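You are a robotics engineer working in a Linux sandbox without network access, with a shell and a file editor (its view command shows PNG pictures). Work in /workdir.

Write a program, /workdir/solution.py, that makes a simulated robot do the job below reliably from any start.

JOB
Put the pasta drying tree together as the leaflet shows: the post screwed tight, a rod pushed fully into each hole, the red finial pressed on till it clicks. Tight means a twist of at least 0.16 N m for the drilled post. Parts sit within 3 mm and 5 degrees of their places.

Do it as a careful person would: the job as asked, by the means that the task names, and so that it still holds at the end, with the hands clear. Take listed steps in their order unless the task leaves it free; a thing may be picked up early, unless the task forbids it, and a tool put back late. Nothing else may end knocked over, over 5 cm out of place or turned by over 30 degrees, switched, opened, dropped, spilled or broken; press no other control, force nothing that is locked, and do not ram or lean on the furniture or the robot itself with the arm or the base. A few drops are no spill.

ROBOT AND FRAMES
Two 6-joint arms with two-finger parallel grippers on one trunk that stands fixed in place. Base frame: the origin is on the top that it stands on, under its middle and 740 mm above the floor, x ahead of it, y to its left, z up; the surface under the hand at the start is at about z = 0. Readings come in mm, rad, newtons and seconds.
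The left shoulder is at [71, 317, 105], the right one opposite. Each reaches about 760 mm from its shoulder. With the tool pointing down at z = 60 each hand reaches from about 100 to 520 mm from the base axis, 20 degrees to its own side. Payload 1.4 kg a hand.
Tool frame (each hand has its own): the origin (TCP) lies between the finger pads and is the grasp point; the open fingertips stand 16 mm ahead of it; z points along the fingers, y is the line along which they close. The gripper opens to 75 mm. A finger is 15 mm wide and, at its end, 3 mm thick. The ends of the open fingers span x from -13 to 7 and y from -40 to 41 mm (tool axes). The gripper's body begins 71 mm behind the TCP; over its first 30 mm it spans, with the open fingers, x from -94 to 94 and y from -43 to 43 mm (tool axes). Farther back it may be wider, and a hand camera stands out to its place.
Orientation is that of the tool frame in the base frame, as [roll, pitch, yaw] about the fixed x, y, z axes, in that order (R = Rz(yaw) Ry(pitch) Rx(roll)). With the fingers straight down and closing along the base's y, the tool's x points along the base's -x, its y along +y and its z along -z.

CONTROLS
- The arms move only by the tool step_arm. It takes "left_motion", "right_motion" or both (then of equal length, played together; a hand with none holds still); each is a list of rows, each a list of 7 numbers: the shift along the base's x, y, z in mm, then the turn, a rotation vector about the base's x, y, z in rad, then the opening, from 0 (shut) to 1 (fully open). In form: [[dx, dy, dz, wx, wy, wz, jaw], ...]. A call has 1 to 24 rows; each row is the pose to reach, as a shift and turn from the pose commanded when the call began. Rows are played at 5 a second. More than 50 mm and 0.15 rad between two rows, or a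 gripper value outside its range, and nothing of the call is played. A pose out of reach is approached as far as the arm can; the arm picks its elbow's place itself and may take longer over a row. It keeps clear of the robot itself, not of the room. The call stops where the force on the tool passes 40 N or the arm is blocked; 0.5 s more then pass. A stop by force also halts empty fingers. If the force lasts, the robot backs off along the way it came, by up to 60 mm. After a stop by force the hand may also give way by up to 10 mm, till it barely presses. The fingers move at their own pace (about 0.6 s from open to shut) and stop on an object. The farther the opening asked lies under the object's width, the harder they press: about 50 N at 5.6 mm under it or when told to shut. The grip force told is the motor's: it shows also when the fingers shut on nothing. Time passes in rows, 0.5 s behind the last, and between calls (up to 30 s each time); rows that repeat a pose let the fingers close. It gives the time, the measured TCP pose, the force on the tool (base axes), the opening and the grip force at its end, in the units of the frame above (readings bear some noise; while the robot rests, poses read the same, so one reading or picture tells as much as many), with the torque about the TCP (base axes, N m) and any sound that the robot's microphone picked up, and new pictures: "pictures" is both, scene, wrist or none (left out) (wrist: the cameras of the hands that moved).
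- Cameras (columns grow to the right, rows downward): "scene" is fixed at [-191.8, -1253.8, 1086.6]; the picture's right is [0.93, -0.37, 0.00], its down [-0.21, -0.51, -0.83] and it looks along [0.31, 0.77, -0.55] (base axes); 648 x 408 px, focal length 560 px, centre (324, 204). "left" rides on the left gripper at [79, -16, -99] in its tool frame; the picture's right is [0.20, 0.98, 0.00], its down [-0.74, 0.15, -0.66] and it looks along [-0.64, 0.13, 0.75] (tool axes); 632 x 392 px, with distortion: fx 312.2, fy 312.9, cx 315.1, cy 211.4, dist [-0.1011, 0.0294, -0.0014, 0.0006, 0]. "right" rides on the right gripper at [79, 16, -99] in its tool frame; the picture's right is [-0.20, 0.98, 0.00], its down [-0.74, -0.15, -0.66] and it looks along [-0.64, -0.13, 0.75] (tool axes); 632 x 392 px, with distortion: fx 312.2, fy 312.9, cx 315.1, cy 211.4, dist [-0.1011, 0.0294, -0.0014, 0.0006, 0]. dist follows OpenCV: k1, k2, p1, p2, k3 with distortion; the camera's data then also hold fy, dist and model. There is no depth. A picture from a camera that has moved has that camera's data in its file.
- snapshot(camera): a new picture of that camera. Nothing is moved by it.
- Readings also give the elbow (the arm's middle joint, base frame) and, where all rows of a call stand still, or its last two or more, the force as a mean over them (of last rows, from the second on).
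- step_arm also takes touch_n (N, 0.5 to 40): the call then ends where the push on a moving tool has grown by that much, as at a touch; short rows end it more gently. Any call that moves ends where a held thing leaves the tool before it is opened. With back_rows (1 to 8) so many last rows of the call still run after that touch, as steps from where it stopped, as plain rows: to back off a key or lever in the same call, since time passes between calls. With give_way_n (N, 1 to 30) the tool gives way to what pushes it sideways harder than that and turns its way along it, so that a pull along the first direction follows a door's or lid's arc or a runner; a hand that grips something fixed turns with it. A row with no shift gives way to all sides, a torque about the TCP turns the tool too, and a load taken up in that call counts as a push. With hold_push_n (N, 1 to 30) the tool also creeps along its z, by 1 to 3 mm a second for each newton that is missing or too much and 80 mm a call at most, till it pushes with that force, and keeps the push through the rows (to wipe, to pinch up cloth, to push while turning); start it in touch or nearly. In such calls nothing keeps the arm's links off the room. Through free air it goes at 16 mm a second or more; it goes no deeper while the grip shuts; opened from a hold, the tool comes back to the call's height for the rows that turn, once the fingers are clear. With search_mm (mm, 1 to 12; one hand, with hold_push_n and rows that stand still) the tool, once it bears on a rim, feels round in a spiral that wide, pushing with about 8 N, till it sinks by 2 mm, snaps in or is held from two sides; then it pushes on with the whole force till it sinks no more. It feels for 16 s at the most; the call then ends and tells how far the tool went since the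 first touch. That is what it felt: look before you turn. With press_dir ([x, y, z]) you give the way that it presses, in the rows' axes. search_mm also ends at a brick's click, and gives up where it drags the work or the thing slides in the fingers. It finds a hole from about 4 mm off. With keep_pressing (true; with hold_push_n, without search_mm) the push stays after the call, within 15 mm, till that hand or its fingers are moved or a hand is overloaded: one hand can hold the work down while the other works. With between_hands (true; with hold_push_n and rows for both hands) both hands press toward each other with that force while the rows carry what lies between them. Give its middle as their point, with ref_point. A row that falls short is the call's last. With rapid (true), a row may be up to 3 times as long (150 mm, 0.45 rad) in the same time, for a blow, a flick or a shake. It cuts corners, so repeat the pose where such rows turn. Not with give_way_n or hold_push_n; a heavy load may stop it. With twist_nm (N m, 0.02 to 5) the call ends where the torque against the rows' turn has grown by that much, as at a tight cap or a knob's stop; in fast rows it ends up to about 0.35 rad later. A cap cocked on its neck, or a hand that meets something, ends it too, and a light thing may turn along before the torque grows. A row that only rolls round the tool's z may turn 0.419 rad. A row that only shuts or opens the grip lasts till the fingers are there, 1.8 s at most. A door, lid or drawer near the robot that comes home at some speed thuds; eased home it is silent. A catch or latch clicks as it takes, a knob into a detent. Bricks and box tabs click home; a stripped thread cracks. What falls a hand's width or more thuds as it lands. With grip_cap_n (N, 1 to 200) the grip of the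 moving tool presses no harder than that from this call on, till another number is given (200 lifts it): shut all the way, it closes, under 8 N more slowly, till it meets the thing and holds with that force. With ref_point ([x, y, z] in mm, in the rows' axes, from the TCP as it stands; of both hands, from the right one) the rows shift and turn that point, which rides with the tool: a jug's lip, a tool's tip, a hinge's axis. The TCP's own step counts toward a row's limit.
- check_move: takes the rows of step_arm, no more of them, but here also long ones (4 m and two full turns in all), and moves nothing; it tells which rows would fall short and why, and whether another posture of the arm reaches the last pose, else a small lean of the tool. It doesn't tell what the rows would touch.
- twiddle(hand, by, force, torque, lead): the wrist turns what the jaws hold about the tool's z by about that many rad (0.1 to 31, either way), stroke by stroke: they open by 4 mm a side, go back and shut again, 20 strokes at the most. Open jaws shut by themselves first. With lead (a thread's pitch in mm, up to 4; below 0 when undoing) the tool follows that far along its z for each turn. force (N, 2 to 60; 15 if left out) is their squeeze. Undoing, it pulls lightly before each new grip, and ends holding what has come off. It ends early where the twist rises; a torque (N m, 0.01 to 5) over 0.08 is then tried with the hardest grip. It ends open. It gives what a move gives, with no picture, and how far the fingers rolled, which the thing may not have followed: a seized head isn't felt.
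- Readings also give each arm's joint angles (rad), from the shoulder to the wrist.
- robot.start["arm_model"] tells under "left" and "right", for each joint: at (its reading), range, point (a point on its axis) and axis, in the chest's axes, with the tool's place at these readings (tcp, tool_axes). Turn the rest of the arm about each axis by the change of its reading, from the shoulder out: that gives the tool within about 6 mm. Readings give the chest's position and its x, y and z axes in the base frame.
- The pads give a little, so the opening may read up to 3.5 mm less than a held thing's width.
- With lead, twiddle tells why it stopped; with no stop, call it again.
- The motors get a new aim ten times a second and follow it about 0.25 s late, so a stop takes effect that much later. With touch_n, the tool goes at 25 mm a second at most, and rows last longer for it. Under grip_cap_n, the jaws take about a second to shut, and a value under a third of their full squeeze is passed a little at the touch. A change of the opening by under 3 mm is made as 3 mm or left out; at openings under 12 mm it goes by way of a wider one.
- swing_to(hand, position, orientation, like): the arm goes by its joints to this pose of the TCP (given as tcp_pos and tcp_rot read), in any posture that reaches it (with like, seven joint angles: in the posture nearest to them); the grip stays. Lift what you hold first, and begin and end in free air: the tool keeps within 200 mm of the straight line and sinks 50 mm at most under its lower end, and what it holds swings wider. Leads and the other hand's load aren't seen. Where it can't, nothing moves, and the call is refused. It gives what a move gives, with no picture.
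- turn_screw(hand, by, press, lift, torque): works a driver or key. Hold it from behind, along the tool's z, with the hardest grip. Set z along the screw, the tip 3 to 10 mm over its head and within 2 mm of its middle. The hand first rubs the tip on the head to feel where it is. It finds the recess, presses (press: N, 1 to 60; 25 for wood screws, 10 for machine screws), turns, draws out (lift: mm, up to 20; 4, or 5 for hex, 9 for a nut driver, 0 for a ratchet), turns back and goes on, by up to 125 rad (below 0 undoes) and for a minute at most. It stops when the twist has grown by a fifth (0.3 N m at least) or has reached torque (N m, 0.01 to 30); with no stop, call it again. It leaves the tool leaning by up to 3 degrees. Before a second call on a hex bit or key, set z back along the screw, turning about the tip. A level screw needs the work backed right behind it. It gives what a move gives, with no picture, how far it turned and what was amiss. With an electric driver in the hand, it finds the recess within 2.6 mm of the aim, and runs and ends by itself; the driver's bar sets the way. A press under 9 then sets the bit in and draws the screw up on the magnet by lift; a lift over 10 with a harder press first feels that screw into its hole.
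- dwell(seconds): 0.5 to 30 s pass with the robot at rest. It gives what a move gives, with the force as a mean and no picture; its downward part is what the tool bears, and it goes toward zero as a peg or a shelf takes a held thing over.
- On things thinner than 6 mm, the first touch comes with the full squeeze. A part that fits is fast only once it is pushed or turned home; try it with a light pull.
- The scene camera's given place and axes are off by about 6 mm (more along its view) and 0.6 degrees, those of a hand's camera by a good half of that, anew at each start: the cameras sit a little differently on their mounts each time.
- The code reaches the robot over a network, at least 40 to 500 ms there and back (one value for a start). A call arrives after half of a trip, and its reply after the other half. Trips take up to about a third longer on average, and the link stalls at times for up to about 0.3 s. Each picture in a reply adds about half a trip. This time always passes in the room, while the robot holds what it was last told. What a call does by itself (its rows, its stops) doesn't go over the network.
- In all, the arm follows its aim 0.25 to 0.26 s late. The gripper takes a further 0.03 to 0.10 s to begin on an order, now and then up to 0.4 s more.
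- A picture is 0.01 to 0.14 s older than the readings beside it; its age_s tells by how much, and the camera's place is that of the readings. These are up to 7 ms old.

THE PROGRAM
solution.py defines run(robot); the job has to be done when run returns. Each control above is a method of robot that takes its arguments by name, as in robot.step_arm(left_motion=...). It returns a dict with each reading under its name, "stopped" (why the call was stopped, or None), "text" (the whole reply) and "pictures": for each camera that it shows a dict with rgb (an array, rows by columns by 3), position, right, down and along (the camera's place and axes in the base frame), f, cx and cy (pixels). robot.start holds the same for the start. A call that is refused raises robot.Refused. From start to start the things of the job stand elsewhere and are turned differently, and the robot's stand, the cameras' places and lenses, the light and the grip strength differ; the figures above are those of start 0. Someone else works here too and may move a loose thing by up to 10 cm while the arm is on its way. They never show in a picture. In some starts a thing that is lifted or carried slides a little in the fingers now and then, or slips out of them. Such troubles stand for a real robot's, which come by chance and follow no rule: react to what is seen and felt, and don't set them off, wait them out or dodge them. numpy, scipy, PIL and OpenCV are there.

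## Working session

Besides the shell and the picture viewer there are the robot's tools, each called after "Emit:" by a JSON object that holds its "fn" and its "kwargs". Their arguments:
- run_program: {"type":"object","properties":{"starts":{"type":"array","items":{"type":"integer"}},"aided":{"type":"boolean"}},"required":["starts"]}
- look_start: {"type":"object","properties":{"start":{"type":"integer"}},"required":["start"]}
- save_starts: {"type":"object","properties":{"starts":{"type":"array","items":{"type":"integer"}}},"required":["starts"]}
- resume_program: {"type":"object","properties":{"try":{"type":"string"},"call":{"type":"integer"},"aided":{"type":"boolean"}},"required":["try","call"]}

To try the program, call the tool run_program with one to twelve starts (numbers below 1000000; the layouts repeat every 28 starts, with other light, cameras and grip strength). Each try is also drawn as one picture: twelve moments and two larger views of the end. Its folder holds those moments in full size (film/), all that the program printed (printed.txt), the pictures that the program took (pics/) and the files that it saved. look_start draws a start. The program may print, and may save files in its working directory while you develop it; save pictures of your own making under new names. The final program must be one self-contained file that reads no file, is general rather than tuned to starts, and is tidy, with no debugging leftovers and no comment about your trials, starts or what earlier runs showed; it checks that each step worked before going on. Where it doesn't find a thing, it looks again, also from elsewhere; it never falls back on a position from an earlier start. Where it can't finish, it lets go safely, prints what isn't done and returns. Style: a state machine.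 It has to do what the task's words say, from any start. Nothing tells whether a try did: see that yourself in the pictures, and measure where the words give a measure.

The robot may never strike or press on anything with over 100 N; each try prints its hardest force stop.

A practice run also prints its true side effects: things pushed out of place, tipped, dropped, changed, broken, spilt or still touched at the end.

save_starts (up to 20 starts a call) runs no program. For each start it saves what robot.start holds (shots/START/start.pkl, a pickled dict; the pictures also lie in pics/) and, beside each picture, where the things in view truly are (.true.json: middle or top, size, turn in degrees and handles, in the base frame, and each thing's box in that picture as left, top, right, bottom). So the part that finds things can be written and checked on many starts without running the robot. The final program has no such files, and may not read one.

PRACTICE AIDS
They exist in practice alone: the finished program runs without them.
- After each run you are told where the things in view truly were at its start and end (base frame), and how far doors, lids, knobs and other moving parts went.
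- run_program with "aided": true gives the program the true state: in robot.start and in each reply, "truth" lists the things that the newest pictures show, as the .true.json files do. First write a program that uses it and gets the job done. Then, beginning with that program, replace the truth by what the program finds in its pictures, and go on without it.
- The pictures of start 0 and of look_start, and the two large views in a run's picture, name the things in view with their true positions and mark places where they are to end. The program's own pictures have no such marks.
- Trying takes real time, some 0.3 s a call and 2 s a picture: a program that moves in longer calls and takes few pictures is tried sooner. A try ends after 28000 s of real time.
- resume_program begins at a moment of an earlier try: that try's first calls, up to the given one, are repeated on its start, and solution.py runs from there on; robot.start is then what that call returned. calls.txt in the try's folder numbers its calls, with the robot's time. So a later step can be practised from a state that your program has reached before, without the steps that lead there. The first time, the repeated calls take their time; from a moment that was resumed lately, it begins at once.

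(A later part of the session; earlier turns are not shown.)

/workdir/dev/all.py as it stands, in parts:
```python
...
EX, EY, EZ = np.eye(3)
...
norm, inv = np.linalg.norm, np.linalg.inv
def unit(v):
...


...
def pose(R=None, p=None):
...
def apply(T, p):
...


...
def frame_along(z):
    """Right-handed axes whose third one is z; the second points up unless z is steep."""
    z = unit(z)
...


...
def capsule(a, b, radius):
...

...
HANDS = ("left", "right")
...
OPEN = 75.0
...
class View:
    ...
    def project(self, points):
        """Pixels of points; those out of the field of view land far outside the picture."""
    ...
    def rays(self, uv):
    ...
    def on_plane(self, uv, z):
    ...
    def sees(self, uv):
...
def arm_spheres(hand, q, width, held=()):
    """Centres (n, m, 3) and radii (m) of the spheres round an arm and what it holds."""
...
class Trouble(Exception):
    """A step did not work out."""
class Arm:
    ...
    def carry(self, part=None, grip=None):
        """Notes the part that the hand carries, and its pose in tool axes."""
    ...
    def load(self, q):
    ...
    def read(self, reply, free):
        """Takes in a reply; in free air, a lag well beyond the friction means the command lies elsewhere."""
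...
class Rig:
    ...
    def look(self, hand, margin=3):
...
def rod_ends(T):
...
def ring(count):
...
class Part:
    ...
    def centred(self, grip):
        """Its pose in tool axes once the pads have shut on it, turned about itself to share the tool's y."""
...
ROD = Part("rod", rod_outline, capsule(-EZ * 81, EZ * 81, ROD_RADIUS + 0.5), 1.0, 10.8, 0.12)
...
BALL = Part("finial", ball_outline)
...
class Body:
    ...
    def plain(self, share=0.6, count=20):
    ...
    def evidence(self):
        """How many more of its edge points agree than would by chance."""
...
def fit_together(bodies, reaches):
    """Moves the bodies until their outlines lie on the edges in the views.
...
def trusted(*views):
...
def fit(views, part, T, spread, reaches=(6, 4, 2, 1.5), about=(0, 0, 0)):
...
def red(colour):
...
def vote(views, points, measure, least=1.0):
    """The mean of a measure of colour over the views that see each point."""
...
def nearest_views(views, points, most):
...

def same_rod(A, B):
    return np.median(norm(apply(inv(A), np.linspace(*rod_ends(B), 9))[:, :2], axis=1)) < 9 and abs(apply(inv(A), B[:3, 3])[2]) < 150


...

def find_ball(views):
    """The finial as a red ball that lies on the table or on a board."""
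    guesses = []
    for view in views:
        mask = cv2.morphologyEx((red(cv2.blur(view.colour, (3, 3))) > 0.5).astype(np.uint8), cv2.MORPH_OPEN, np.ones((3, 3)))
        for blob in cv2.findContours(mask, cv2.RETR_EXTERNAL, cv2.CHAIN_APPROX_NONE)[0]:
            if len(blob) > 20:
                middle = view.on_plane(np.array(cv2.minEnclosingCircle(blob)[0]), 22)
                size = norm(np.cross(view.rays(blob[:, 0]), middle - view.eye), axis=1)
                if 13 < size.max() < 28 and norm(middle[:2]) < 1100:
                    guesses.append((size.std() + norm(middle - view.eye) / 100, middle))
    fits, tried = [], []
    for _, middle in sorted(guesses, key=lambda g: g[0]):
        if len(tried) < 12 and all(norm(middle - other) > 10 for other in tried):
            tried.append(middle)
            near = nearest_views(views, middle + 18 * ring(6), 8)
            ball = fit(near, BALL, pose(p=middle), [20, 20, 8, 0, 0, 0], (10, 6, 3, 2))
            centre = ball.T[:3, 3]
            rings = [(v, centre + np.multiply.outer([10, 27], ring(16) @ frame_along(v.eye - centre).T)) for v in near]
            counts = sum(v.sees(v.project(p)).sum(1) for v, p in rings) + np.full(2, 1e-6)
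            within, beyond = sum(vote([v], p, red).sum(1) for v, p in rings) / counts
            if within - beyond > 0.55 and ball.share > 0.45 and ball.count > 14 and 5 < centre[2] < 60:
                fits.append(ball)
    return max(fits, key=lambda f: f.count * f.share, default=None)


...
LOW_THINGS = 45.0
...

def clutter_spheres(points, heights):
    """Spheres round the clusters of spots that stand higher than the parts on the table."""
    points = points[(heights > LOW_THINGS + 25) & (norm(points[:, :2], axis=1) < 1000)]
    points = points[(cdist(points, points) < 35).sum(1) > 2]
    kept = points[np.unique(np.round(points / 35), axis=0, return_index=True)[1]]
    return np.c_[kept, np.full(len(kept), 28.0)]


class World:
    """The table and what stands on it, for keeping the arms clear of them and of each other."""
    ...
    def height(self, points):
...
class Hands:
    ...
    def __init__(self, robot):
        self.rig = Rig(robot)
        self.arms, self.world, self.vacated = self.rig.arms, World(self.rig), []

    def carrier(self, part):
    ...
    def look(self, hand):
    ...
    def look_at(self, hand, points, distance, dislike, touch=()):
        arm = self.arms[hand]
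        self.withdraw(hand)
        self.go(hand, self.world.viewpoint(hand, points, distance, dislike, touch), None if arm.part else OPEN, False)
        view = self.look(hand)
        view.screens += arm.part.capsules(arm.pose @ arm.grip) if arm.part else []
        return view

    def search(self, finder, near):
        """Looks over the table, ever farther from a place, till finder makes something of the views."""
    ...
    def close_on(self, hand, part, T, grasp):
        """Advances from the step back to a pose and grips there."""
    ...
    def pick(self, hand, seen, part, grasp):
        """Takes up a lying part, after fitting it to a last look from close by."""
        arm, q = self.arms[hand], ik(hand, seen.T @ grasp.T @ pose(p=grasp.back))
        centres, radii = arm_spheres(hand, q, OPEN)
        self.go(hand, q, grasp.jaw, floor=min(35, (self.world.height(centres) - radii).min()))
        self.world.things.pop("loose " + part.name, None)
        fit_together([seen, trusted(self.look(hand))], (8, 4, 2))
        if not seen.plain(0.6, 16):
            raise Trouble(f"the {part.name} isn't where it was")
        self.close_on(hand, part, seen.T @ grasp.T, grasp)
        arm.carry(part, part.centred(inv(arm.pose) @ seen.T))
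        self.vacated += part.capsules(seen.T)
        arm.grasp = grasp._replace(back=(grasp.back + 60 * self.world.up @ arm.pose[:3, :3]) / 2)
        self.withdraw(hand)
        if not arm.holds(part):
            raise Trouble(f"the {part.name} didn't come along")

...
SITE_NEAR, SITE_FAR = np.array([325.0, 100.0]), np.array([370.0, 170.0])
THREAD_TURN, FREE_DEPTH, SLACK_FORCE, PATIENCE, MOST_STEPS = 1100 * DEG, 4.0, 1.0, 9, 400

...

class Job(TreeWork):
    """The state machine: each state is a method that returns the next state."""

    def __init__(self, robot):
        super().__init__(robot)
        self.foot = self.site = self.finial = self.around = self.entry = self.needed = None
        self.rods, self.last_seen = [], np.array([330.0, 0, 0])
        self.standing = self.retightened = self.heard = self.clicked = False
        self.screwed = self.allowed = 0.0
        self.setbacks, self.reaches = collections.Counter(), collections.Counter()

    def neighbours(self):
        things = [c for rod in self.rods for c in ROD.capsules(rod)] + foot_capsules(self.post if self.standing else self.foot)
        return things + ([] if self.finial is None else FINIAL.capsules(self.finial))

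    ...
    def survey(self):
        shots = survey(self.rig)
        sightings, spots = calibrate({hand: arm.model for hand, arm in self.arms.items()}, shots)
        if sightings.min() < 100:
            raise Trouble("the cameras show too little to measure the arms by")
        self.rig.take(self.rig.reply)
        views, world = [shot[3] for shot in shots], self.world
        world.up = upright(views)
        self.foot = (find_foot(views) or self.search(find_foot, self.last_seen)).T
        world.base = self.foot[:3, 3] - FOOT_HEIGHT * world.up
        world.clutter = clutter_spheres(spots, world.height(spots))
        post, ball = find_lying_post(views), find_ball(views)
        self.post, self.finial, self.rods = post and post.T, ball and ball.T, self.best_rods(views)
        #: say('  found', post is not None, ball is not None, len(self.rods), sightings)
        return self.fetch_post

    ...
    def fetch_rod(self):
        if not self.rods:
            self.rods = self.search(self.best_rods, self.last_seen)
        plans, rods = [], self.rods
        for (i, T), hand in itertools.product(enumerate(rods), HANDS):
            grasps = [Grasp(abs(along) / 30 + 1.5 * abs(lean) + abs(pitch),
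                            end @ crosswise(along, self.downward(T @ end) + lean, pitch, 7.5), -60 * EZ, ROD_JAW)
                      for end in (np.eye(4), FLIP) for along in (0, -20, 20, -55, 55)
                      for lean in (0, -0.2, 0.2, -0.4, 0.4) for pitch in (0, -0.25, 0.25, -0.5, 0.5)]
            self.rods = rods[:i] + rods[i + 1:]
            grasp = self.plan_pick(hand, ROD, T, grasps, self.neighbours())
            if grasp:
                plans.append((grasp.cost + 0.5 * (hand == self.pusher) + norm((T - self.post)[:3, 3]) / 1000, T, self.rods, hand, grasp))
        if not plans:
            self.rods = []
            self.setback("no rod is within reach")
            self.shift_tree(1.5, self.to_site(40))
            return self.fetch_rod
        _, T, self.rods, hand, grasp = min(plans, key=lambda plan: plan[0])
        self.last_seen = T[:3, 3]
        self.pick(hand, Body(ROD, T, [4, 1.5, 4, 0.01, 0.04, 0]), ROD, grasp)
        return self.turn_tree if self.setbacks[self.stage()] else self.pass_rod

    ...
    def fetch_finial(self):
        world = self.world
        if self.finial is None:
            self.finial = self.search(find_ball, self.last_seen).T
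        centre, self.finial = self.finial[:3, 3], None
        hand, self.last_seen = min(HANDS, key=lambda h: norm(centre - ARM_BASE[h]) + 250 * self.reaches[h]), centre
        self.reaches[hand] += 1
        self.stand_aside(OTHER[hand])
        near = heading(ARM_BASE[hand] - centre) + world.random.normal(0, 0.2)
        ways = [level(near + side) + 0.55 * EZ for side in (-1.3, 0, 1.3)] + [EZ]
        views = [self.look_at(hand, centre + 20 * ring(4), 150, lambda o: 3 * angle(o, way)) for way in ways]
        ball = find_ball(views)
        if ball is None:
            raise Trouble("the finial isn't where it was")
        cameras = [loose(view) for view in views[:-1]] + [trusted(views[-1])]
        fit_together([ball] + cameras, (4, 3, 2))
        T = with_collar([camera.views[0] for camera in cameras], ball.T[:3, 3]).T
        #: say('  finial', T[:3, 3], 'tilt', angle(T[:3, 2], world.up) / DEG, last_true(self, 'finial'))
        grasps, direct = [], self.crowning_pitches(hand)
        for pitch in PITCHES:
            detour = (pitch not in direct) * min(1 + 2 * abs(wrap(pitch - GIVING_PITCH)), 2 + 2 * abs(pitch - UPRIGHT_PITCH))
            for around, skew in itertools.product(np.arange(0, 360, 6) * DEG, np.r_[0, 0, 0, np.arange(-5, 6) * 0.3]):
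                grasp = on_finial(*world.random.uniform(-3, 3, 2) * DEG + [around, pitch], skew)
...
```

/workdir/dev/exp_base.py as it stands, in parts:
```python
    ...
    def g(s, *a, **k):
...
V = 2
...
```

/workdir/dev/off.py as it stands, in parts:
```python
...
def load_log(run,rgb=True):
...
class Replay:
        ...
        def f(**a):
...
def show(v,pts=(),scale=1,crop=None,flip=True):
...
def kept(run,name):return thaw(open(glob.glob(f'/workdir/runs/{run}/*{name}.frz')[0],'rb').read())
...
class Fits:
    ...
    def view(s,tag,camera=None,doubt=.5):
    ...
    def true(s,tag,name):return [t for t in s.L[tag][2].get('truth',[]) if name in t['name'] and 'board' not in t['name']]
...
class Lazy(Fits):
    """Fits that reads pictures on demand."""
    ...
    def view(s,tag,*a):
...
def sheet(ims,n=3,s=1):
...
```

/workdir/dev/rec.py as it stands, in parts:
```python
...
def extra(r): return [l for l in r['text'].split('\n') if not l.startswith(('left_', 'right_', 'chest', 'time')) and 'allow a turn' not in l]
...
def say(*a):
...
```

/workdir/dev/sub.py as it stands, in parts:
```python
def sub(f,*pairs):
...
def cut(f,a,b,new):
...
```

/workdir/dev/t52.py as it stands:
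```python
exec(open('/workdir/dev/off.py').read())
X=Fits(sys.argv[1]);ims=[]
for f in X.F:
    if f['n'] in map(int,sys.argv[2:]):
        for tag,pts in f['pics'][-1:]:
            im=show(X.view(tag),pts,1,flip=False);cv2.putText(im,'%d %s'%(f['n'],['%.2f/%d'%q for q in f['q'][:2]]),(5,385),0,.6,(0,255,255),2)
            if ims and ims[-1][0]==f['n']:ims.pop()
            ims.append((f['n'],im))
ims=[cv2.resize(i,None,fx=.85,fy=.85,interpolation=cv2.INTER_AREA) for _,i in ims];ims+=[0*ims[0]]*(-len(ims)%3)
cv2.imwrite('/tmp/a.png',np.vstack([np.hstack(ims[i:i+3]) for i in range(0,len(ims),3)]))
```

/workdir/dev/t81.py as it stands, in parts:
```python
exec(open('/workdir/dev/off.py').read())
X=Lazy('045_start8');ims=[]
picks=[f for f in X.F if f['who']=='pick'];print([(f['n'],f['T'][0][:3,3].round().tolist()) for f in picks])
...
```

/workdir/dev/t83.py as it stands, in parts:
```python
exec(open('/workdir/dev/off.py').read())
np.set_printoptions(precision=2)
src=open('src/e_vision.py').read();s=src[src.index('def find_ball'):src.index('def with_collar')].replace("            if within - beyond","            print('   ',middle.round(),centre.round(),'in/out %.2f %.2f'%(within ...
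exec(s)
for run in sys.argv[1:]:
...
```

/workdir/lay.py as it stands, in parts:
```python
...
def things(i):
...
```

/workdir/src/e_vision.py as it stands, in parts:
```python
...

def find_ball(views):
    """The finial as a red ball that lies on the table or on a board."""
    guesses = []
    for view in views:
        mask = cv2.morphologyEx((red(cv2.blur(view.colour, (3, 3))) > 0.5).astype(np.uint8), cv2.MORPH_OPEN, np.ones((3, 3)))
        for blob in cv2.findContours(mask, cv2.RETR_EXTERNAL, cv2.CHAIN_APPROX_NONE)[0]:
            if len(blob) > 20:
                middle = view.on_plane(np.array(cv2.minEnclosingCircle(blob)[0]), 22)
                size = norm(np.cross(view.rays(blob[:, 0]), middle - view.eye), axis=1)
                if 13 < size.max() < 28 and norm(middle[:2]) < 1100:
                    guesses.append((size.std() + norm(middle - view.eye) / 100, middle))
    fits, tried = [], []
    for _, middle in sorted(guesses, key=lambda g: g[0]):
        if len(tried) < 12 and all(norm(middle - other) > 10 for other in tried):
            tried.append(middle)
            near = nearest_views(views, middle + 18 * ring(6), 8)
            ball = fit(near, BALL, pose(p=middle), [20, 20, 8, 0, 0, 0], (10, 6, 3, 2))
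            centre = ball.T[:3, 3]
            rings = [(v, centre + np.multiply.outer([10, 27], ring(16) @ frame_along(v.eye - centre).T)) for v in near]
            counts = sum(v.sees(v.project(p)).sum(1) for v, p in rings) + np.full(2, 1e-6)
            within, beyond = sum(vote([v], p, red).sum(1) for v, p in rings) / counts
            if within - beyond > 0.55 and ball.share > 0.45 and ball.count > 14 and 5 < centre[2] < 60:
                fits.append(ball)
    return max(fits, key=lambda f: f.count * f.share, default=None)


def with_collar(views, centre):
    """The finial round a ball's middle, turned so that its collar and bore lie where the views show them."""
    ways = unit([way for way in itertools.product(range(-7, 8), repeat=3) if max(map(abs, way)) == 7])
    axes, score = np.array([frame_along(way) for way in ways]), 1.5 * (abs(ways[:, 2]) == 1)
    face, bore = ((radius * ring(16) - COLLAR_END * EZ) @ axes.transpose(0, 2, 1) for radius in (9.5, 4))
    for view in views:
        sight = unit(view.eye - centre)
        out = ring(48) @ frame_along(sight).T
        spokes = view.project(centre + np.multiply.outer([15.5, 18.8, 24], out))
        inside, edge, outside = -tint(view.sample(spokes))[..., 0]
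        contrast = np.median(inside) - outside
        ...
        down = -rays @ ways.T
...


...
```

```bash
cd /workdir && cat > dev/t84.py <<'E'
exec(open('/workdir/dev/off.py').read())
np.set_printoptions(precision=2)
src=open('src/e_vision.py').read();s=src[src.index('def find_ball'):src.index('def with_collar')].replace("            if within - beyond","            print('   ',middle.round(),centre.round(),'in/out %.2f %.2f'%(within,beyond),'%.2f/%d'%(ball.share,ball.count),len(near))\n            if within - beyond")
exec(s)
X=Lazy('045_start8');ims=[]
for a,b in [(1259,1267),(1274,1285),(1285,1293),(1311,1319),(1319,1327),(1334,1346),(1393,1432),(1432,1441)]:
    tags=[t for t in X.VW if a<t<=b];V=[X.view(t) for t in tags];print(tags);B=find_ball(V);print('  ->',B and B.T[:3,3])
    if a in(1259,1285,1311):ims+=[show(v,[],flip=False) for v in V[:4]]
sheet(ims,4,.6)
print(kept('045_start8','cp_1259_fetch_finial').world.height(np.array([565,184,9.])))
E
python3 dev/t84.py
```

```text
[1261, 1263, 1265, 1267]
    [566. 184.  22.] [568. 185.  27.] in/out 0.41 0.16 0.40/56 4
    [554. 197.  22.] [544. 202.  32.] in/out 0.26 0.11 0.46/63 4
    [553. 168.  22.] [545. 163.  31.] in/out 0.27 0.08 0.40/57 4
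    [536. 180.  22.] [525. 181.  28.] in/out 0.19 0.12 0.33/45 4
  -> None
[1277, 1279, 1282, 1285]
    [537. 190.  22.] [536. 190.  23.] in/out 0.82 0.15 0.67/31 2
    [545. 173.  22.] [543. 173.  21.] in/out 0.56 0.12 0.59/35 2
    [618. -89.  22.] [616. -89.  16.] in/out 0.28 0.03 0.46/41 3
  -> [536.23 189.76  22.5 ]
[1288, 1290, 1293]
    [551. 170.  22.] [550. 172.  21.] in/out 0.75 0.07 0.63/68 3
    [546. 192.  22.] [535. 196.  32.] in/out 0.28 0.06 0.54/56 3
  -> [549.78 172.42  21.43]
[1314, 1316, 1318]
    [537. 146.  22.] [536. 149.  23.] in/out 0.67 0.00 0.89/16 1
  -> [536.01 149.16  22.7 ]
[1321, 1323, 1325, 1327]
    [547. 172.  22.] [541. 171.  27.] in/out 0.34 0.10 0.36/52 4
    [561. 212.  22.] [564. 216.  24.] in/out 0.20 0.08 0.47/62 4
    [530. 187.  22.] [531. 190.  22.] in/out 0.20 0.14 0.38/54 4
    [564. 181.  22.] [563. 181.  23.] in/out 0.57 0.12 0.53/76 4
    [ 654. -186.   22.] [ 662. -193.   21.] in/out 0.15 0.17 0.54/39 2
    [ 534. -206.   22.] [ 530. -210.   25.] in/out 0.38 0.24 0.78/28 1
  -> None
[1337, 1339, 1341, 1344, 1346]
    [543. 190.  22.] [560. 185.  14.] in/out 0.75 0.00 0.79/57 2
    [546. 152.  22.] [543. 155.  22.] in/out 0.25 0.12 0.53/50 3
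    [603. -90.  22.] [612. -91.  21.] in/out 0.21 0.01 0.48/61 4
    [ 665. -109.   22.] [ 668. -103.   19.] in/out 0.16 0.02 0.53/51 4
  -> [559.69 185.34  13.74]
[1396, 1398, 1400, 1403, 1406, 1408, 1411, 1413, 1416, 1419, 1422, 1425, 1428, 1431]
    [567. 183.  22.] [567. 183.  24.] in/out 0.36 0.07 0.54/82 5
    [ 680. -307.   22.] [ 683. -296.   17.] in/out 0.18 0.00 0.38/54 5
    [547. 174.  22.] [565. 184.   9.] in/out 0.59 0.00 0.74/124 5
    [ 751. -441.   22.] [ 750. -443.   22.] in/out 0.37 0.03 0.36/41 4
    [546. 189.  22.] [546. 191.  23.] in/out 0.33 0.15 0.47/68 5
    [526. 164.  22.] [525. 164.  23.] in/out 0.10 0.13 0.53/84 5
    [575. -51.  22.] [579. -46.  20.] in/out 0.12 0.00 0.52/91 5
  -> [565.18 184.03   9.18]
[1434, 1436, 1438, 1440]
    [565. 184.  22.] [566. 183.  10.] in/out 0.82 0.00 0.96/138 4
    [549. 170.  22.] [537. 165.  33.] in/out 0.19 0.08 0.41/59 4
    [542. 194.  22.] [532. 196.  29.] in/out 0.13 0.11 0.33/45 4
    [565. 205.  22.] [560. 211.  28.] in/out 0.25 0.14 0.48/66 4
    [ 531. -118.   22.] [525. -99.  27.] in/out 0.30 0.06 0.68/49 2
  -> [565.8  183.35   9.63]
17.749848022752342
```

View /tmp/a.png

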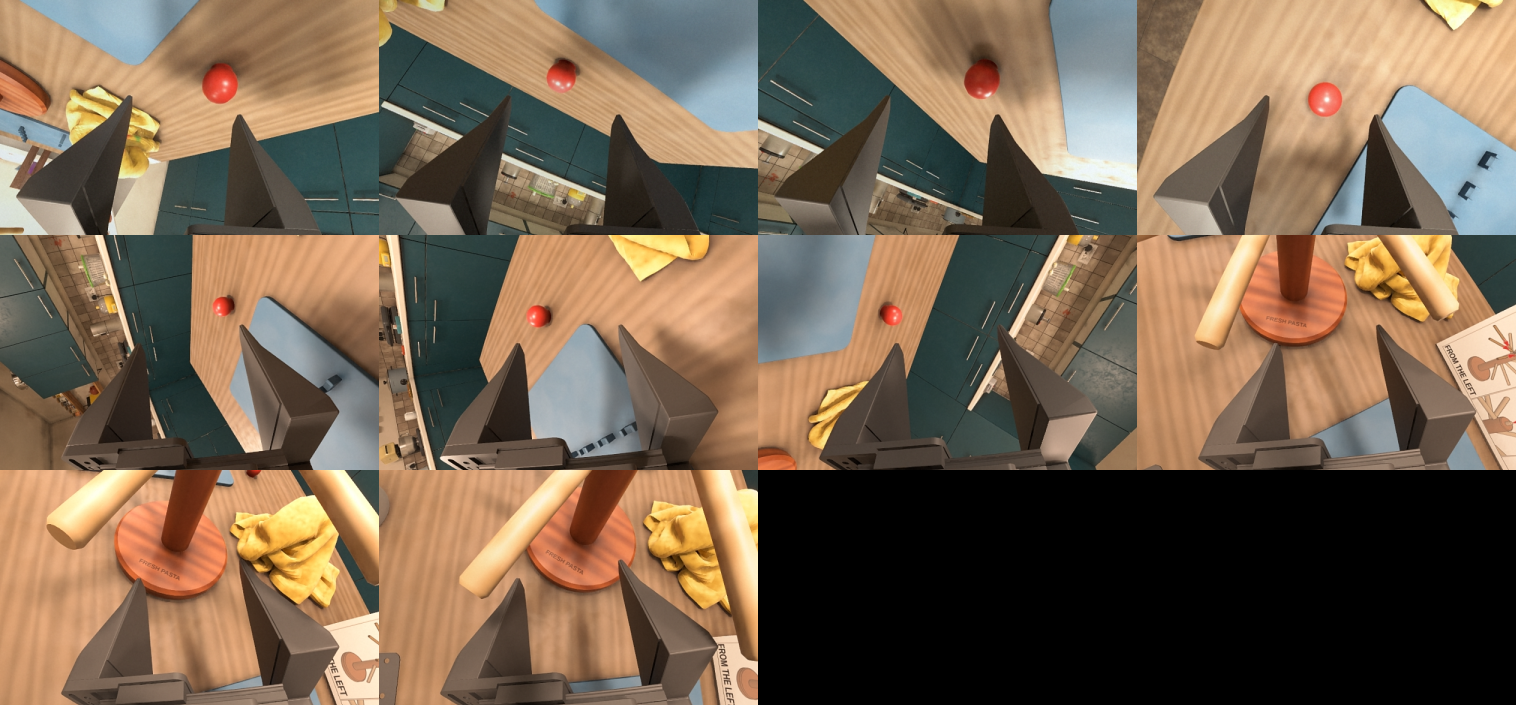

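```bash
cd /workdir && cp -r src bak/src_2240 && python3 - <<'E'
exec(open('dev/sub.py').read())
cut('e','def find_ball(views):','def with_collar','''def ball_contrast(views, centre):
    """How much redder than its surroundings a ball at this place would be."""
    rings = [(v, centre + np.multiply.outer([10, 27], ring(16) @ frame_along(v.eye - centre).T)) for v in views]
    counts = sum(v.sees(v.project(p)).sum(1) for v, p in rings) + np.full(2, 1e-6)
    within, beyond = sum(vote([v], p, red).sum(1) for v, p in rings) / counts
    return within - beyond


def find_ball(views, decoys=()):
    """The finial as a red ball that lies on the table or on a board, away from the decoys."""
    guesses = []
    for view in views:
        mask = cv2.morphologyEx((red(cv2.blur(view.colour, (3, 3))) > 0.5).astype(np.uint8), cv2.MORPH_OPEN, np.ones((3, 3)))
        for blob in cv2.findContours(mask, cv2.RETR_EXTERNAL, cv2.CHAIN_APPROX_NONE)[0]:
            if len(blob) > 20:
                middle = view.on_plane(np.array(cv2.minEnclosingCircle(blob)[0]), 20)
                size = norm(np.cross(view.rays(blob[:, 0]), middle - view.eye), axis=1)
                if 12 < size.max() < 28 and norm(middle[:2]) < 1100:
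                    guesses.append((size.std() + norm(middle - view.eye) / 100, middle, middle - view.eye))
    fits, tried = [], []
    for _, middle, sight in sorted(guesses, key=lambda g: g[0]):
        if len(tried) < 14 and all(norm(middle - other) > 10 for other in tried):
            tried.append(middle)
            near = nearest_views(views, middle + 18 * ring(6), 8)
            middle = max(middle + np.outer([0, -4, 4, -8, 8, -12, 12, -16, -20], sight / sight[2]), key=lambda p: ball_contrast(near, p))
            ball = fit(near, BALL, pose(p=middle), [20, 20, 8, 0, 0, 0], (10, 6, 3, 2))
            centre = ball.T[:3, 3]
            if ball_contrast(near, centre) > 0.5 and ball.plain(0.45, 15) and -5 < centre[2] < 60:
                fits += [ball] * all(norm(centre - decoy) > 25 for decoy in decoys)
    return max(fits, key=lambda f: f.count * f.share, default=None)


''')
sub('e','''def same_rod(A, B):''','''def slid_rod(view, T):
    """A lying rod's pose, slid along it if a close view plainly shows it elsewhere."""
    fits = {s: fit([view], ROD, T @ pose(p=EZ * s), [1, 1, 10, 0.01, 0.01, 0], (8, 4, 2)) for s in range(-72, 73, 12)}
    return fits[max(fits, key=lambda s: fits[s].evidence() - abs(s) / 20 + 3 * (s == 0))].T


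def same_rod(A, B):''')
sub('g','''        self.arms, self.world, self.vacated = self.rig.arms, World(self.rig), []
''','''        self.arms, self.world = self.rig.arms, World(self.rig)
        self.vacated, self.snags = [], []
''',
'''        """Takes up a lying part, after fitting it to a last look from close by."""''','''        """Takes up a lying part, after fitting it to a last look from close by. Where the fingers miss it counts as a snag."""''',
'''        fit_together([seen, trusted(self.look(hand))], (8, 4, 2))
''','''        view = self.look(hand)
        fit_together([seen, trusted(view)], (8, 4, 2))
''',
'''        self.close_on(hand, part, seen.T @ grasp.T, grasp)
        arm.carry(part, part.centred(inv(arm.pose) @ seen.T))
''','''        self.snags.append(capsule(*apply(seen.T @ grasp.T, [[0, side * grasp.jaw / 2, 12] for side in (-1, 1)]), 1))
        self.close_on(hand, part, seen.T @ grasp.T, grasp)
        self.snags.pop()
        arm.carry(part, part.centred(inv(arm.pose) @ (slid_rod(view, seen.T) if part is ROD else seen.T)))
''')
sub('i','''class Job(TreeWork):''','''def clip_capsules(rod):
    """The rows of clips that a rod on its rack rests in; they may run on to either side of it."""
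    aside = unit(np.cross(rod[:3, 2], EZ))
    middles = [apply(rod, EZ * end) + aside * slot * CLIP_STEP - 6 * EZ for end in (-CLIP_PLACE, CLIP_PLACE) for slot in range(-4, 5)]
    return [capsule(middle - 7 * aside, middle + 7 * aside, 6) for middle in middles]


class Job(TreeWork):''',
'''THREAD_TURN, FREE_DEPTH''','''CLIP_PLACE, CLIP_STEP, RACK_HEIGHT = 60.0, 45.0, 24.0
THREAD_TURN, FREE_DEPTH''',
'''        self.rods, self.last_seen = [], np.array([330.0, 0, 0])''','''        self.rods, self.decoys, self.last_seen = [], [], np.array([330.0, 0, 0])''',
'''        return things + ([] if self.finial is None''','''        return things + self.snags + ([] if self.finial is None''',
'''        world.clutter = clutter_spheres(spots, world.height(spots))
''','''        world.clutter = clutter_spheres(spots, world.height(spots), shots)
''',
'''        #: say('  found',''','''        self.snags = [c for rod in self.rods if world.height(np.array(rod_ends(rod))).min() > RACK_HEIGHT - 5 for c in clip_capsules(rod)]
        #: say('  racked', len(self.snags) // 18, np.array([world.height(np.array(rod_ends(rod))) for rod in self.rods]).round().tolist())
        #: say('  found',''',
'''for along in (0, -20, 20, -55, 55)''','''for along in (0, -20, 20, -38, 38, -58, 58)''',
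'''            self.finial = self.search(find_ball, self.last_seen).T
''','''            decoys, self.decoys = self.decoys, []
            self.finial, self.decoys = self.search(lambda views: find_ball(views, decoys), self.last_seen).T, decoys
''',
'''        if ball is None:
            raise Trouble("the finial isn't where it was")
''','''        if ball is None or not ball.plain(0.6, 45):
            self.decoys.append(centre)
            raise Trouble("the finial isn't where it was")
''')
sub('f','''def clutter_spheres(points, heights):
    """Spheres round the clusters of spots that stand higher than the parts on the table."""
    points = points[(heights > LOW_THINGS + 25) & (norm(points[:, :2], axis=1) < 1000)]
''','''def clutter_spheres(points, heights, shots):
    """Spheres round the clusters of spots that stand higher than the parts on the table, except where an arm has been."""
    points = points[(heights > LOW_THINGS + 25) & (norm(points[:, :2], axis=1) < 1000)]
    for hand, motors, _, _ in shots:
        centres, radii = arm_spheres(hand, motors, OPEN)
        points = points[(cdist(points, centres[0]) - radii).min(1) > 20]
''')
E
cat > dev/t85.py <<'E'
exec(open('/workdir/dev/off.py').read())
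for run in('045_start12','045_start14','045_start8'):
    shots,D,M=pickle.load(open(f'/tmp/sv_{run}.pkl','rb'));J=kept(run,'cp_54_fetch_post');W=J.world
    C=clutter_spheres(D,W.height(D),shots);print(run,len(W.clutter),len(C),C[(C[:,0]<450)&(C[:,0]>-100)&(abs(C[:,1])<600)][:,:3].round().tolist())
    t=time.time();b=find_ball([s[3] for s in shots]);print(b.T[:3,3],b.share,b.count,time.time()-t)
    print(np.array([W.height(np.array(rod_ends(rod))) for rod in J.rods]).round().tolist())
E
python3 dev/t85.py; sed -i 's/^src=.*//; s/^exec(s)//; s/B and B.T\[:3,3\])/B and (B.T[:3,3],B.share,B.count))/' dev/t84.py; python3 dev/t84.py
```

```text
045_start12 99 96 []
[290.2 667.4  18.3] 0.8722222222222222 157 1.4908816814422607
[[26.0, 25.0], [26.0, 24.0], [26.0, 24.0], [23.0, 25.0], [26.0, 25.0], [27.0, 25.0], [26.0, 24.0], [23.0, 25.0], [24.0, 26.0]]
045_start14 89 89 [[449.0, 204.0, 76.0]]
[201.8 679.9  14.1] 0.9183673469387755 90 1.218343734741211
[[26.0, 25.0], [16.0, 14.0], [17.0, 15.0], [27.0, 25.0], [27.0, 25.0], [26.0, 25.0], [24.0, 25.0], [31.0, 23.0], [24.0, 25.0]]
045_start8 82 82 []
[565.7 183.8   8.3] 0.8611111111111112 248 1.3697636127471924
[[15.0, 15.0], [25.0, 24.0], [30.0, 14.0], [14.0, 13.0], [25.0, 24.0], [25.0, 23.0], [26.0, 23.0], [24.0, 24.0], [14.0, 15.0]]
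[1261, 1263, 1265, 1267]
  -> (array([565.41, 183.6 ,   8.96]), np.float64(0.9305555555555556), 134)
[1277, 1279, 1282, 1285]
  -> (array([565.28, 183.94,   9.46]), np.float64(0.8166666666666667), 49)
[1288, 1290, 1293]
  -> (array([564.74, 184.65,   9.5 ]), np.float64(0.9259259259259259), 100)
[1314, 1316, 1318]
  -> (array([563.09, 184.02,  -0.52]), np.float64(0.7894736842105263), 15)
[1321, 1323, 1325, 1327]
  -> (array([565.99, 183.74,   8.71]), np.float64(0.950354609929078), 134)
[1337, 1339, 1341, 1344, 1346]
  -> (array([564.66, 184.15,  10.33]), np.float64(0.7419354838709677), 69)
[1396, 1398, 1400, 1403, 1406, 1408, 1411, 1413, 1416, 1419, 1422, 1425, 1428, 1431]
  -> (array([565.54, 183.25,   7.35]), np.float64(0.7604790419161677), 127)
[1434, 1436, 1438, 1440]
  -> (array([565.82, 183.36,   9.51]), np.float64(0.9444444444444444), 136)
17.749848022752342
```

```bash
cd /workdir && awk '/> fetch_rod 753|> turn_tree 753/{p=1} p' runs/045_start12/out.txt | head -40 | cut -c1-220; python3 dev/t52.py 045_start12 786 787 788 789 790 847 848 849 850 863 864 865;  python3 - <<'E'
exec(open('/workdir/dev/off.py').read())
L=load_log('045_start12',False)
for i in range(783,793):
    r=L[i][2]
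    print(i,L[i][0],{k:len(v) for k,v in L[i][1].items() if 'motion' in k},[(r[h+'_tcp_pos'],r[h+'_force'],r[h+'_grip_width']) for h in HANDS if h+'_force' in r],r.get('stopped'),extra(r),[t['centre'] for t in r.get('truth',[]) if 'post' in t['name']])
E
```

```text
> turn_tree 753 t1824 r3835
  TROUBLE 763 no rod is within reach []
  stroke 771 left [ 85.9 264.   12.8   0.3]
> fetch_rod 772 t1902 r3951
> fetch_rod 785 t1936 r3989
  left 272.18 [ 0.7 -0.7  0. ] 0.0 ([318.0, 171.0, 20.0], 48.0) ([318.0, 171.0, 168.0], -17.0)
  TROUBLE 791 the right hand missed the post [('turn_tree', 2310), ('shift_tree', 2026), ('g', 2830), ('stroke', 2013), ('grip_post', 1971), ('g', 2830), ('close_on', 1672)]
> turn_tree 791 t1958 r4055
> recover 796 t1969 r4083
   fit 801 best_turned post 0.68/125 [-1.1  8.6  1.5] foot 0.81/81 [-1.4  8.   1.7]
   fit 801 best_turned post 0.68/125 [-0.5  7.   2.9] foot 0.74/75 [-1.7  5.5  3.1]
   fit 801 best_turned post 0.67/127 [-0.7  8.5  1. ] foot 0.78/79 [-1.5  8.5  1.2]
   fit 801 best_turned post 0.68/128 [0.4 6.6 2.5] foot 0.74/75 [-1.6  6.4  2.7]
   fit 801 best_turned post 0.69/134 [-0.5  5.2  3.7] foot 0.83/83 [-1.5  6.1  3.9]
   fit 801 best_turned post 0.68/136 [-0.3  4.6  2.9] foot 0.91/89 [-1.5  7.2  3.2]
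   fit 801 best_turned post 0.68/152 [0.2 5.2 3.6] foot 0.84/82 [-1.6  5.8  3.9]
   fit 801 best_turned post 0.68/152 [-0.4  5.6  4.1] foot 0.92/93 [-1.8  6.4  4.2]
   fit 801 best_turned post 0.68/135 [0.6 2.2 5.7] foot 0.95/96 [-1.9  4.4  5.9]
> find_tree 801 t1985 r4131
  left 148.22 [ 11.2 -38.4   0. ] 0.0 ([279.0, 305.0, 23.0], -76.0) ([281.0, 298.0, 170.0], -140.0)
  stroke 809 right [ 63.  264.   97.8   0.1]
  left 86.44 [ 12.7 -37.9   0. ] 0.0 ([291.0, 258.0, 20.0], -138.0) ([291.0, 258.0, 168.0], 158.0)
  stroke 819 right [ 57.3 264.   72.9   0.1]
   fit 820 best_turned post 0.00/0 [ 0.9 -5.   0.3] foot 0.00/0 [ 0.9 -4.9  0.3]
  left 30.03 [ 15.  -37.1   0. ] 0.0 ([300.0, 222.0, 20.0], 165.0) ([300.0, 222.0, 168.0], 100.0)
  stroke 828 right [ 30.  264.   87.9   0.1]
   fit 829 best_turned post 0.64/14 [-1.5 -1.3 -4.4] foot 0.00/0 [-1.1 -0.9 -4.4]
   fit 829 best_turned post 0.56/10 [ 4.1  3.7 -1.4] foot 0.00/0 [ 3.4  4.3 -1.3]
   fit 829 best_turned post 0.57/16 [-1.  -1.1 -2.7] foot 0.00/0 [-0.7 -0.5 -2.7]
  left -1.56 [  4.3 -15.7   0. ] 0.0 ([315.0, 186.0, 20.0], 135.0) ([315.0, 186.0, 168.0], 70.0)
  stroke 836 right [ -1.6 264.   56.    0.1]
   fit 837 best_turned post 0.53/17 [-3.  -2.7 -5.5] foot 0.00/0 [-2.3 -2.5 -5.5]
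   fit 837 best_turned post 0.68/19 [-2.5 -2.5 -2.3] foot 0.00/0 [-2.  -1.8 -2.3]
  left -0.17 [-2.   0.8  0. ] 0.0 ([322.0, 169.0, 20.0], 136.0) ([322.0, 169.0, 168.0], 71.0)
> turn_tree 838 t2094 r4456
> find_tree 844 t2111 r4504
  left 0.47 [-1.6  2.1  0. ] 0.0 ([322.0, 169.0, 20.0], 136.0) ([322.0, 169.0, 168.0], 71.0)
> turn_tree 844 t2111 r4505
   fit 850 hand_over rod 0.59/54 [ 0.2 -4.4 -3.6]
  TROUBLE 850 the rod isn't seen in the left hand [('pass_rod', 2362), ('pass_over', 2342), ('hand_over', 1785)]
783 step_arm {'left_motion': 7} [([175.8, -98.4, 32.0], [0.1, 0.2, 6.5], 34.0), ([240.1, -456.8, 261.5], [0.4, 1.2, 1.3], 74.9)] None [] [[318.0, 171.0, 168.0]]
784 step_arm {'left_motion': 3} [([176.5, -101.9, 31.8], [0.2, 0.8, 3.4], 10.6), ([240.1, -456.8, 261.4], [0.2, 1.1, 2.3], 74.9)] None [] [[318.0, 171.0, 168.0]]
785 step_arm {'left_motion': 5} [([177.4, -101.4, 90.3], [0.1, 0.2, -3.4], 10.6), ([240.1, -456.8, 261.3], [0.5, -1.4, 0.7], 74.9)] None [] [[318.0, 171.0, 168.0]]
786 step_arm {'left_motion': 16} [([261.2, 126.6, 371.2], [-0.3, -0.9, -2.9], 10.6), ([240.0, -456.7, 261.0], [0.0, 0.5, 1.2], 74.9)] None [] [[318.0, 171.0, 168.0]]
787 step_arm {'left_motion': 15} [([244.4, 457.1, 263.2], [1.9, 0.6, 2.2], 10.6), ([240.4, -456.7, 260.6], [-0.1, 0.1, 0.7], 74.9)] None [] [[281.0, 298.0, 170.0]]
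788 step_arm {'right_motion': 23} [([244.3, 457.2, 263.1], [1.6, 0.6, 2.7], 10.6), ([348.3, 111.8, 290.6], [-0.2, -2.1, 0.8], 66.0)] None [] [[281.0, 298.0, 170.0]]
789 snapshot {} [] None ['taken'] [[281.0, 298.0, 170.0]]
790 step_arm {'right_motion': 8} [([244.2, 457.2, 262.9], [2.6, -0.8, 2.3], 10.6), ([320.1, 165.8, 284.2], [-4.7, -4.6, -3.2], 66.0)] None [] [[281.0, 298.0, 170.0]]
791 step_arm {'right_motion': 3} [([244.2, 457.2, 262.9], [2.5, 0.2, 1.9], 10.6), ([321.8, 167.4, 285.4], [-3.2, -3.3, -1.4], 0.0)] None [] [[281.0, 298.0, 170.0]]
792 step_arm {'right_motion': 5} [([244.2, 457.3, 262.8], [1.2, -0.1, 2.9], 10.6), ([323.1, 166.2, 285.3], [0.0, 0.4, -0.3], 0.0)] None [] [[281.0, 298.0, 170.0]]
```

View /tmp/a.png

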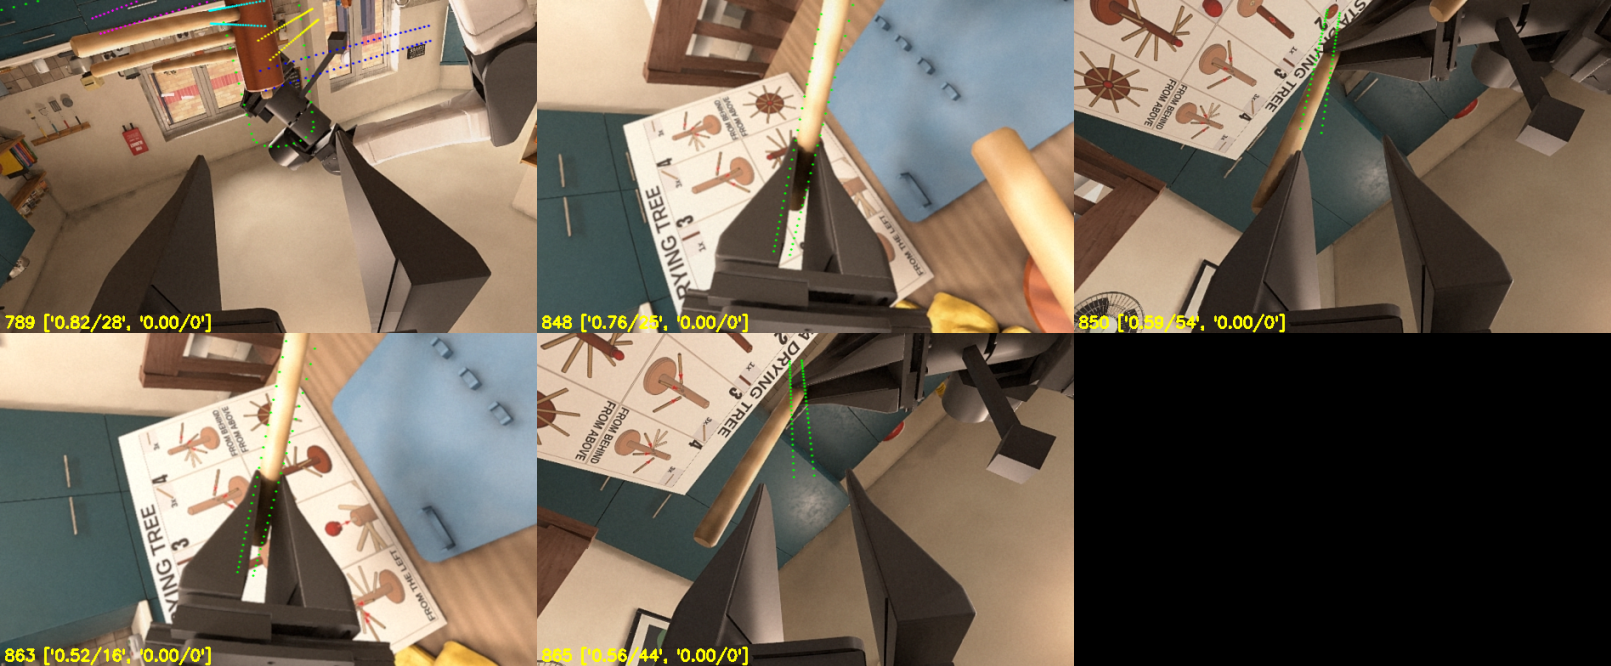

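```bash
cd /workdir && cat > dev/t82.py <<'E'
exec(open('/workdir/dev/off.py').read())
for run in sys.argv[1:]:
    X=Lazy(run)
    for f in X.F:
        if f['who']=='pick' and f['pre'][0][0]=='rod':
            v=X.view(f['n']);T=f['T'][0];t=time.time()
            print(run,f['n'],'%.2f/%d'%f['q'][0],T[:3,3],np.array([apply(inv(T),slid_rod(v,T@pose(p=EZ*e))[:3,3])[2] for e in(0,-50,-25,25,50)]),'%.1f'%(time.time()-t),[t['centre'] for t in X.true(f['n'],'rod') if norm(t['centre']-T[:3,3])<70 ][:2])
E
for r in 045_start12 044_start44 041_start32; do python3 dev/t82.py $r > /tmp/$r.txt & done; wait; cat /tmp/045_start12.txt /tmp/044_start44.txt /tmp/041_start32.txt; python3 dev/t52.py 045_start12 782 769 770; python3 - <<'E'
exec(open('/workdir/dev/off.py').read())
L=load_log('045_start12',False);J=kept('045_start12','cp_785_turn_tree');a=J.arms['left'];print(a.grip,J.post[:3,3],J.world.things.keys())
for i in(786,787):
    C=a.command if hasattr(a,'command') else None
    print(np.array(L[i][1]['left_motion'])[:,:6].round(1)[::2])
E
```

```text
045_start12 267 1.00/59 [317.4 433.6  18.2] [ -0.   -0.1 -19.1  -0.   -0. ] 1.3 [[313.0, 433.0, 24.0], [295.0, 474.0, 24.0]]
045_start12 322 1.00/59 [298.7 475.3  18.3] [-0.  -0.1 -0.1 -0.   0. ] 1.3 [[295.0, 474.0, 24.0], [276.0, 515.0, 24.0]]
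045_start12 375 1.00/59 [280.3 517.3  18.4] [ -0.   -0.1 -17.    0.    0. ] 1.6 [[276.0, 516.0, 24.0], [257.0, 557.0, 24.0]]
045_start12 429 1.00/59 [261.5 558.4  19. ] [ -0.   -0.1 -19.8   0.    0. ] 1.4 [[257.0, 557.0, 24.0], [238.0, 598.0, 24.0]]
045_start12 480 1.00/60 [242.4 599.2  19.9] [ -0.   -0.1 -21.1  -0.    0. ] 1.5 [[238.0, 598.0, 24.0]]
045_start12 539 1.00/60 [256.5 -87.1  20.6] [  0.    0.  -23.5  24.9   0.1] 1.4 [[254.0, -86.0, 24.0], [252.0, -131.0, 24.0]]
045_start12 599 1.00/60 [ 254.8 -131.2   19.8] [-0.  -0.1 -0.1 -0.  -0. ] 1.4 [[252.0, -130.0, 24.0], [250.0, -175.0, 24.0]]
045_start12 654 1.00/60 [ 253.3 -175.9   19.9] [-0.  -0.1 -0.1 21.5 -0. ] 1.3 [[251.0, -175.0, 24.0], [249.0, -220.0, 24.0]]
045_start12 704 1.00/60 [ 251.1 -222.2   20.8] [-0.1 -0.1 -0.1 30.3 -0. ] 1.2 [[249.0, -220.0, 24.0]]
045_start12 782 0.75/46 [ 178.9 -106.4   13.3] [48.4 18.8 48.4 48.4 48.4] 1.3 [[223.0, -97.0, 14.0]]
044_start44 214 1.00/56 [ 307.  -324.4   23.7] [ -0.   -0.1 -20.2   0.    0. ] 1.2 [[299.0, -337.0, 24.0], [298.0, -382.0, 24.0]]
044_start44 269 1.00/55 [ 306.9 -369.5   23.1] [-0.  -0.1 -0.  -0.   0. ] 1.5 [[298.0, -382.0, 24.0]]
044_start44 323 1.00/55 [ 310.3 -459.8   22.5] [ 0. -0. -0.  0.  0.] 1.3 [[297.0, -472.0, 24.0]]
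044_start44 377 1.00/55 [246.  157.4  25.2] [ -0.1  -0.1 -30.1  15.8  -0. ] 1.5 [[256.0, 148.0, 24.0], [263.0, 192.0, 24.0]]
044_start44 451 1.00/58 [ 406.5 -413.2   18.3] [  0.   -0.6 -19.3   0.6   0.7] 1.3 [[396.0, -429.0, 21.0]]
044_start44 512 1.00/56 [250.3 204.   25. ] [ -0.1  -0.1 -29.4  15.2  -0. ] 1.6 [[264.0, 194.0, 24.0], [271.0, 238.0, 24.0]]
044_start44 575 1.00/59 [251.3 243.3  23.9] [ 0.1  0.   0.1 25.1  0.1] 1.4 [[271.0, 238.0, 24.0]]
044_start44 639 1.00/58 [261.6 333.6  23.7] [  0.1   0.  -18.   20.8   0.1] 1.6 [[284.0, 327.0, 24.0]]
044_start44 701 1.00/58 [392.9 336.6  11.7] [  0.   -0.  -29.6  20.1   0.1] 1.5 [[415.0, 328.0, 14.0]]
041_start32 227 1.00/61 [ 279.4 -351.3   25.2] [ 0.1  0.   0.  26.7  0.1] 1.8 [[287.0, -348.0, 24.0], [286.0, -393.0, 24.0]]
041_start32 281 1.00/60 [ 277.1 -395.4   25.1] [0.1 0.  0.  0.1 0.1] 1.9 [[286.0, -392.0, 24.0], [285.0, -437.0, 24.0]]
041_start32 335 1.00/60 [ 274.4 -439.2   24.6] [ 0.1  0.   0.  19.5  0.1] 1.8 [[285.0, -437.0, 24.0], [283.0, -482.0, 24.0]]
041_start32 390 1.00/59 [ 272.3 -482.1   24.7] [0.1 0.  0.  0.1 0.1] 1.9 [[283.0, -480.0, 24.0]]
041_start32 446 1.00/60 [381.4 144.8  23.1] [-0.1 -0.1 -0.1 -0.1 -0. ] 1.4 [[379.0, 156.0, 24.0], [364.0, 198.0, 24.0]]
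041_start32 507 1.00/61 [368.6 186.9  22.9] [ -0.1  -0.1 -21.5  -0.   -0. ] 1.5 [[364.0, 198.0, 24.0], [350.0, 241.0, 24.0]]
041_start32 569 1.00/60 [356.  231.5  23.2] [-0.  -0.1 -0.  -0.   0. ] 1.6 [[350.0, 241.0, 24.0], [336.0, 284.0, 24.0]]
041_start32 638 1.00/58 [343.1 274.6  23.2] [ -0.   -0.1 -20.2   0.    0. ] 1.5 [[336.0, 284.0, 24.0], [321.0, 326.0, 24.0]]
041_start32 702 1.00/60 [329.  317.8  23.4] [ -0.   -0.1 -20.8  -0.    0. ] 1.0 [[321.0, 326.0, 24.0]]
[[ 0.   0.   1.  -0.2]
 [ 0.   1.  -0.  -0. ]
 [-1.   0.   0.  11.2]
 [ 0.   0.   0.   1. ]] [324.3 170.7  17.5] dict_keys(['post', 'rods', 'rod', 'finial'])
[[ 11.4   5.1   4.7  -0.   -0.    0.1]
 [ 40.8  24.8  44.7  -0.1  -0.    0.3]
 [ 64.2  49.2  86.   -0.3  -0.    0.5]
 [ 82.4  78.2 125.2  -0.4  -0.    0.7]
 [ 94.7 110.7 162.1  -0.5  -0.    1. ]
 [100.8 145.6 196.7  -0.7   0.    1.2]
 [100.4 181.7 228.7  -0.9   0.    1.4]
 [ 93.3 217.9 258.3  -1.    0.1   1.6]]
[[  12.5   23.1   -3.6   -0.     0.     0.1]
 [  37.4   71.4  -21.4   -0.     0.1    0.4]
 [  50.9  123.5  -38.6   -0.1    0.1    0.6]
 [  52.6  176.5  -55.8   -0.1    0.2    0.9]
 [  42.7  227.8  -72.8   -0.2    0.2    1.1]
 [  22.4  274.8  -89.8   -0.2    0.3    1.4]
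 [  -7.   315.4 -106.6   -0.3    0.3    1.6]
 [ -15.6  324.4 -110.8   -0.3    0.3    1.7]]
```

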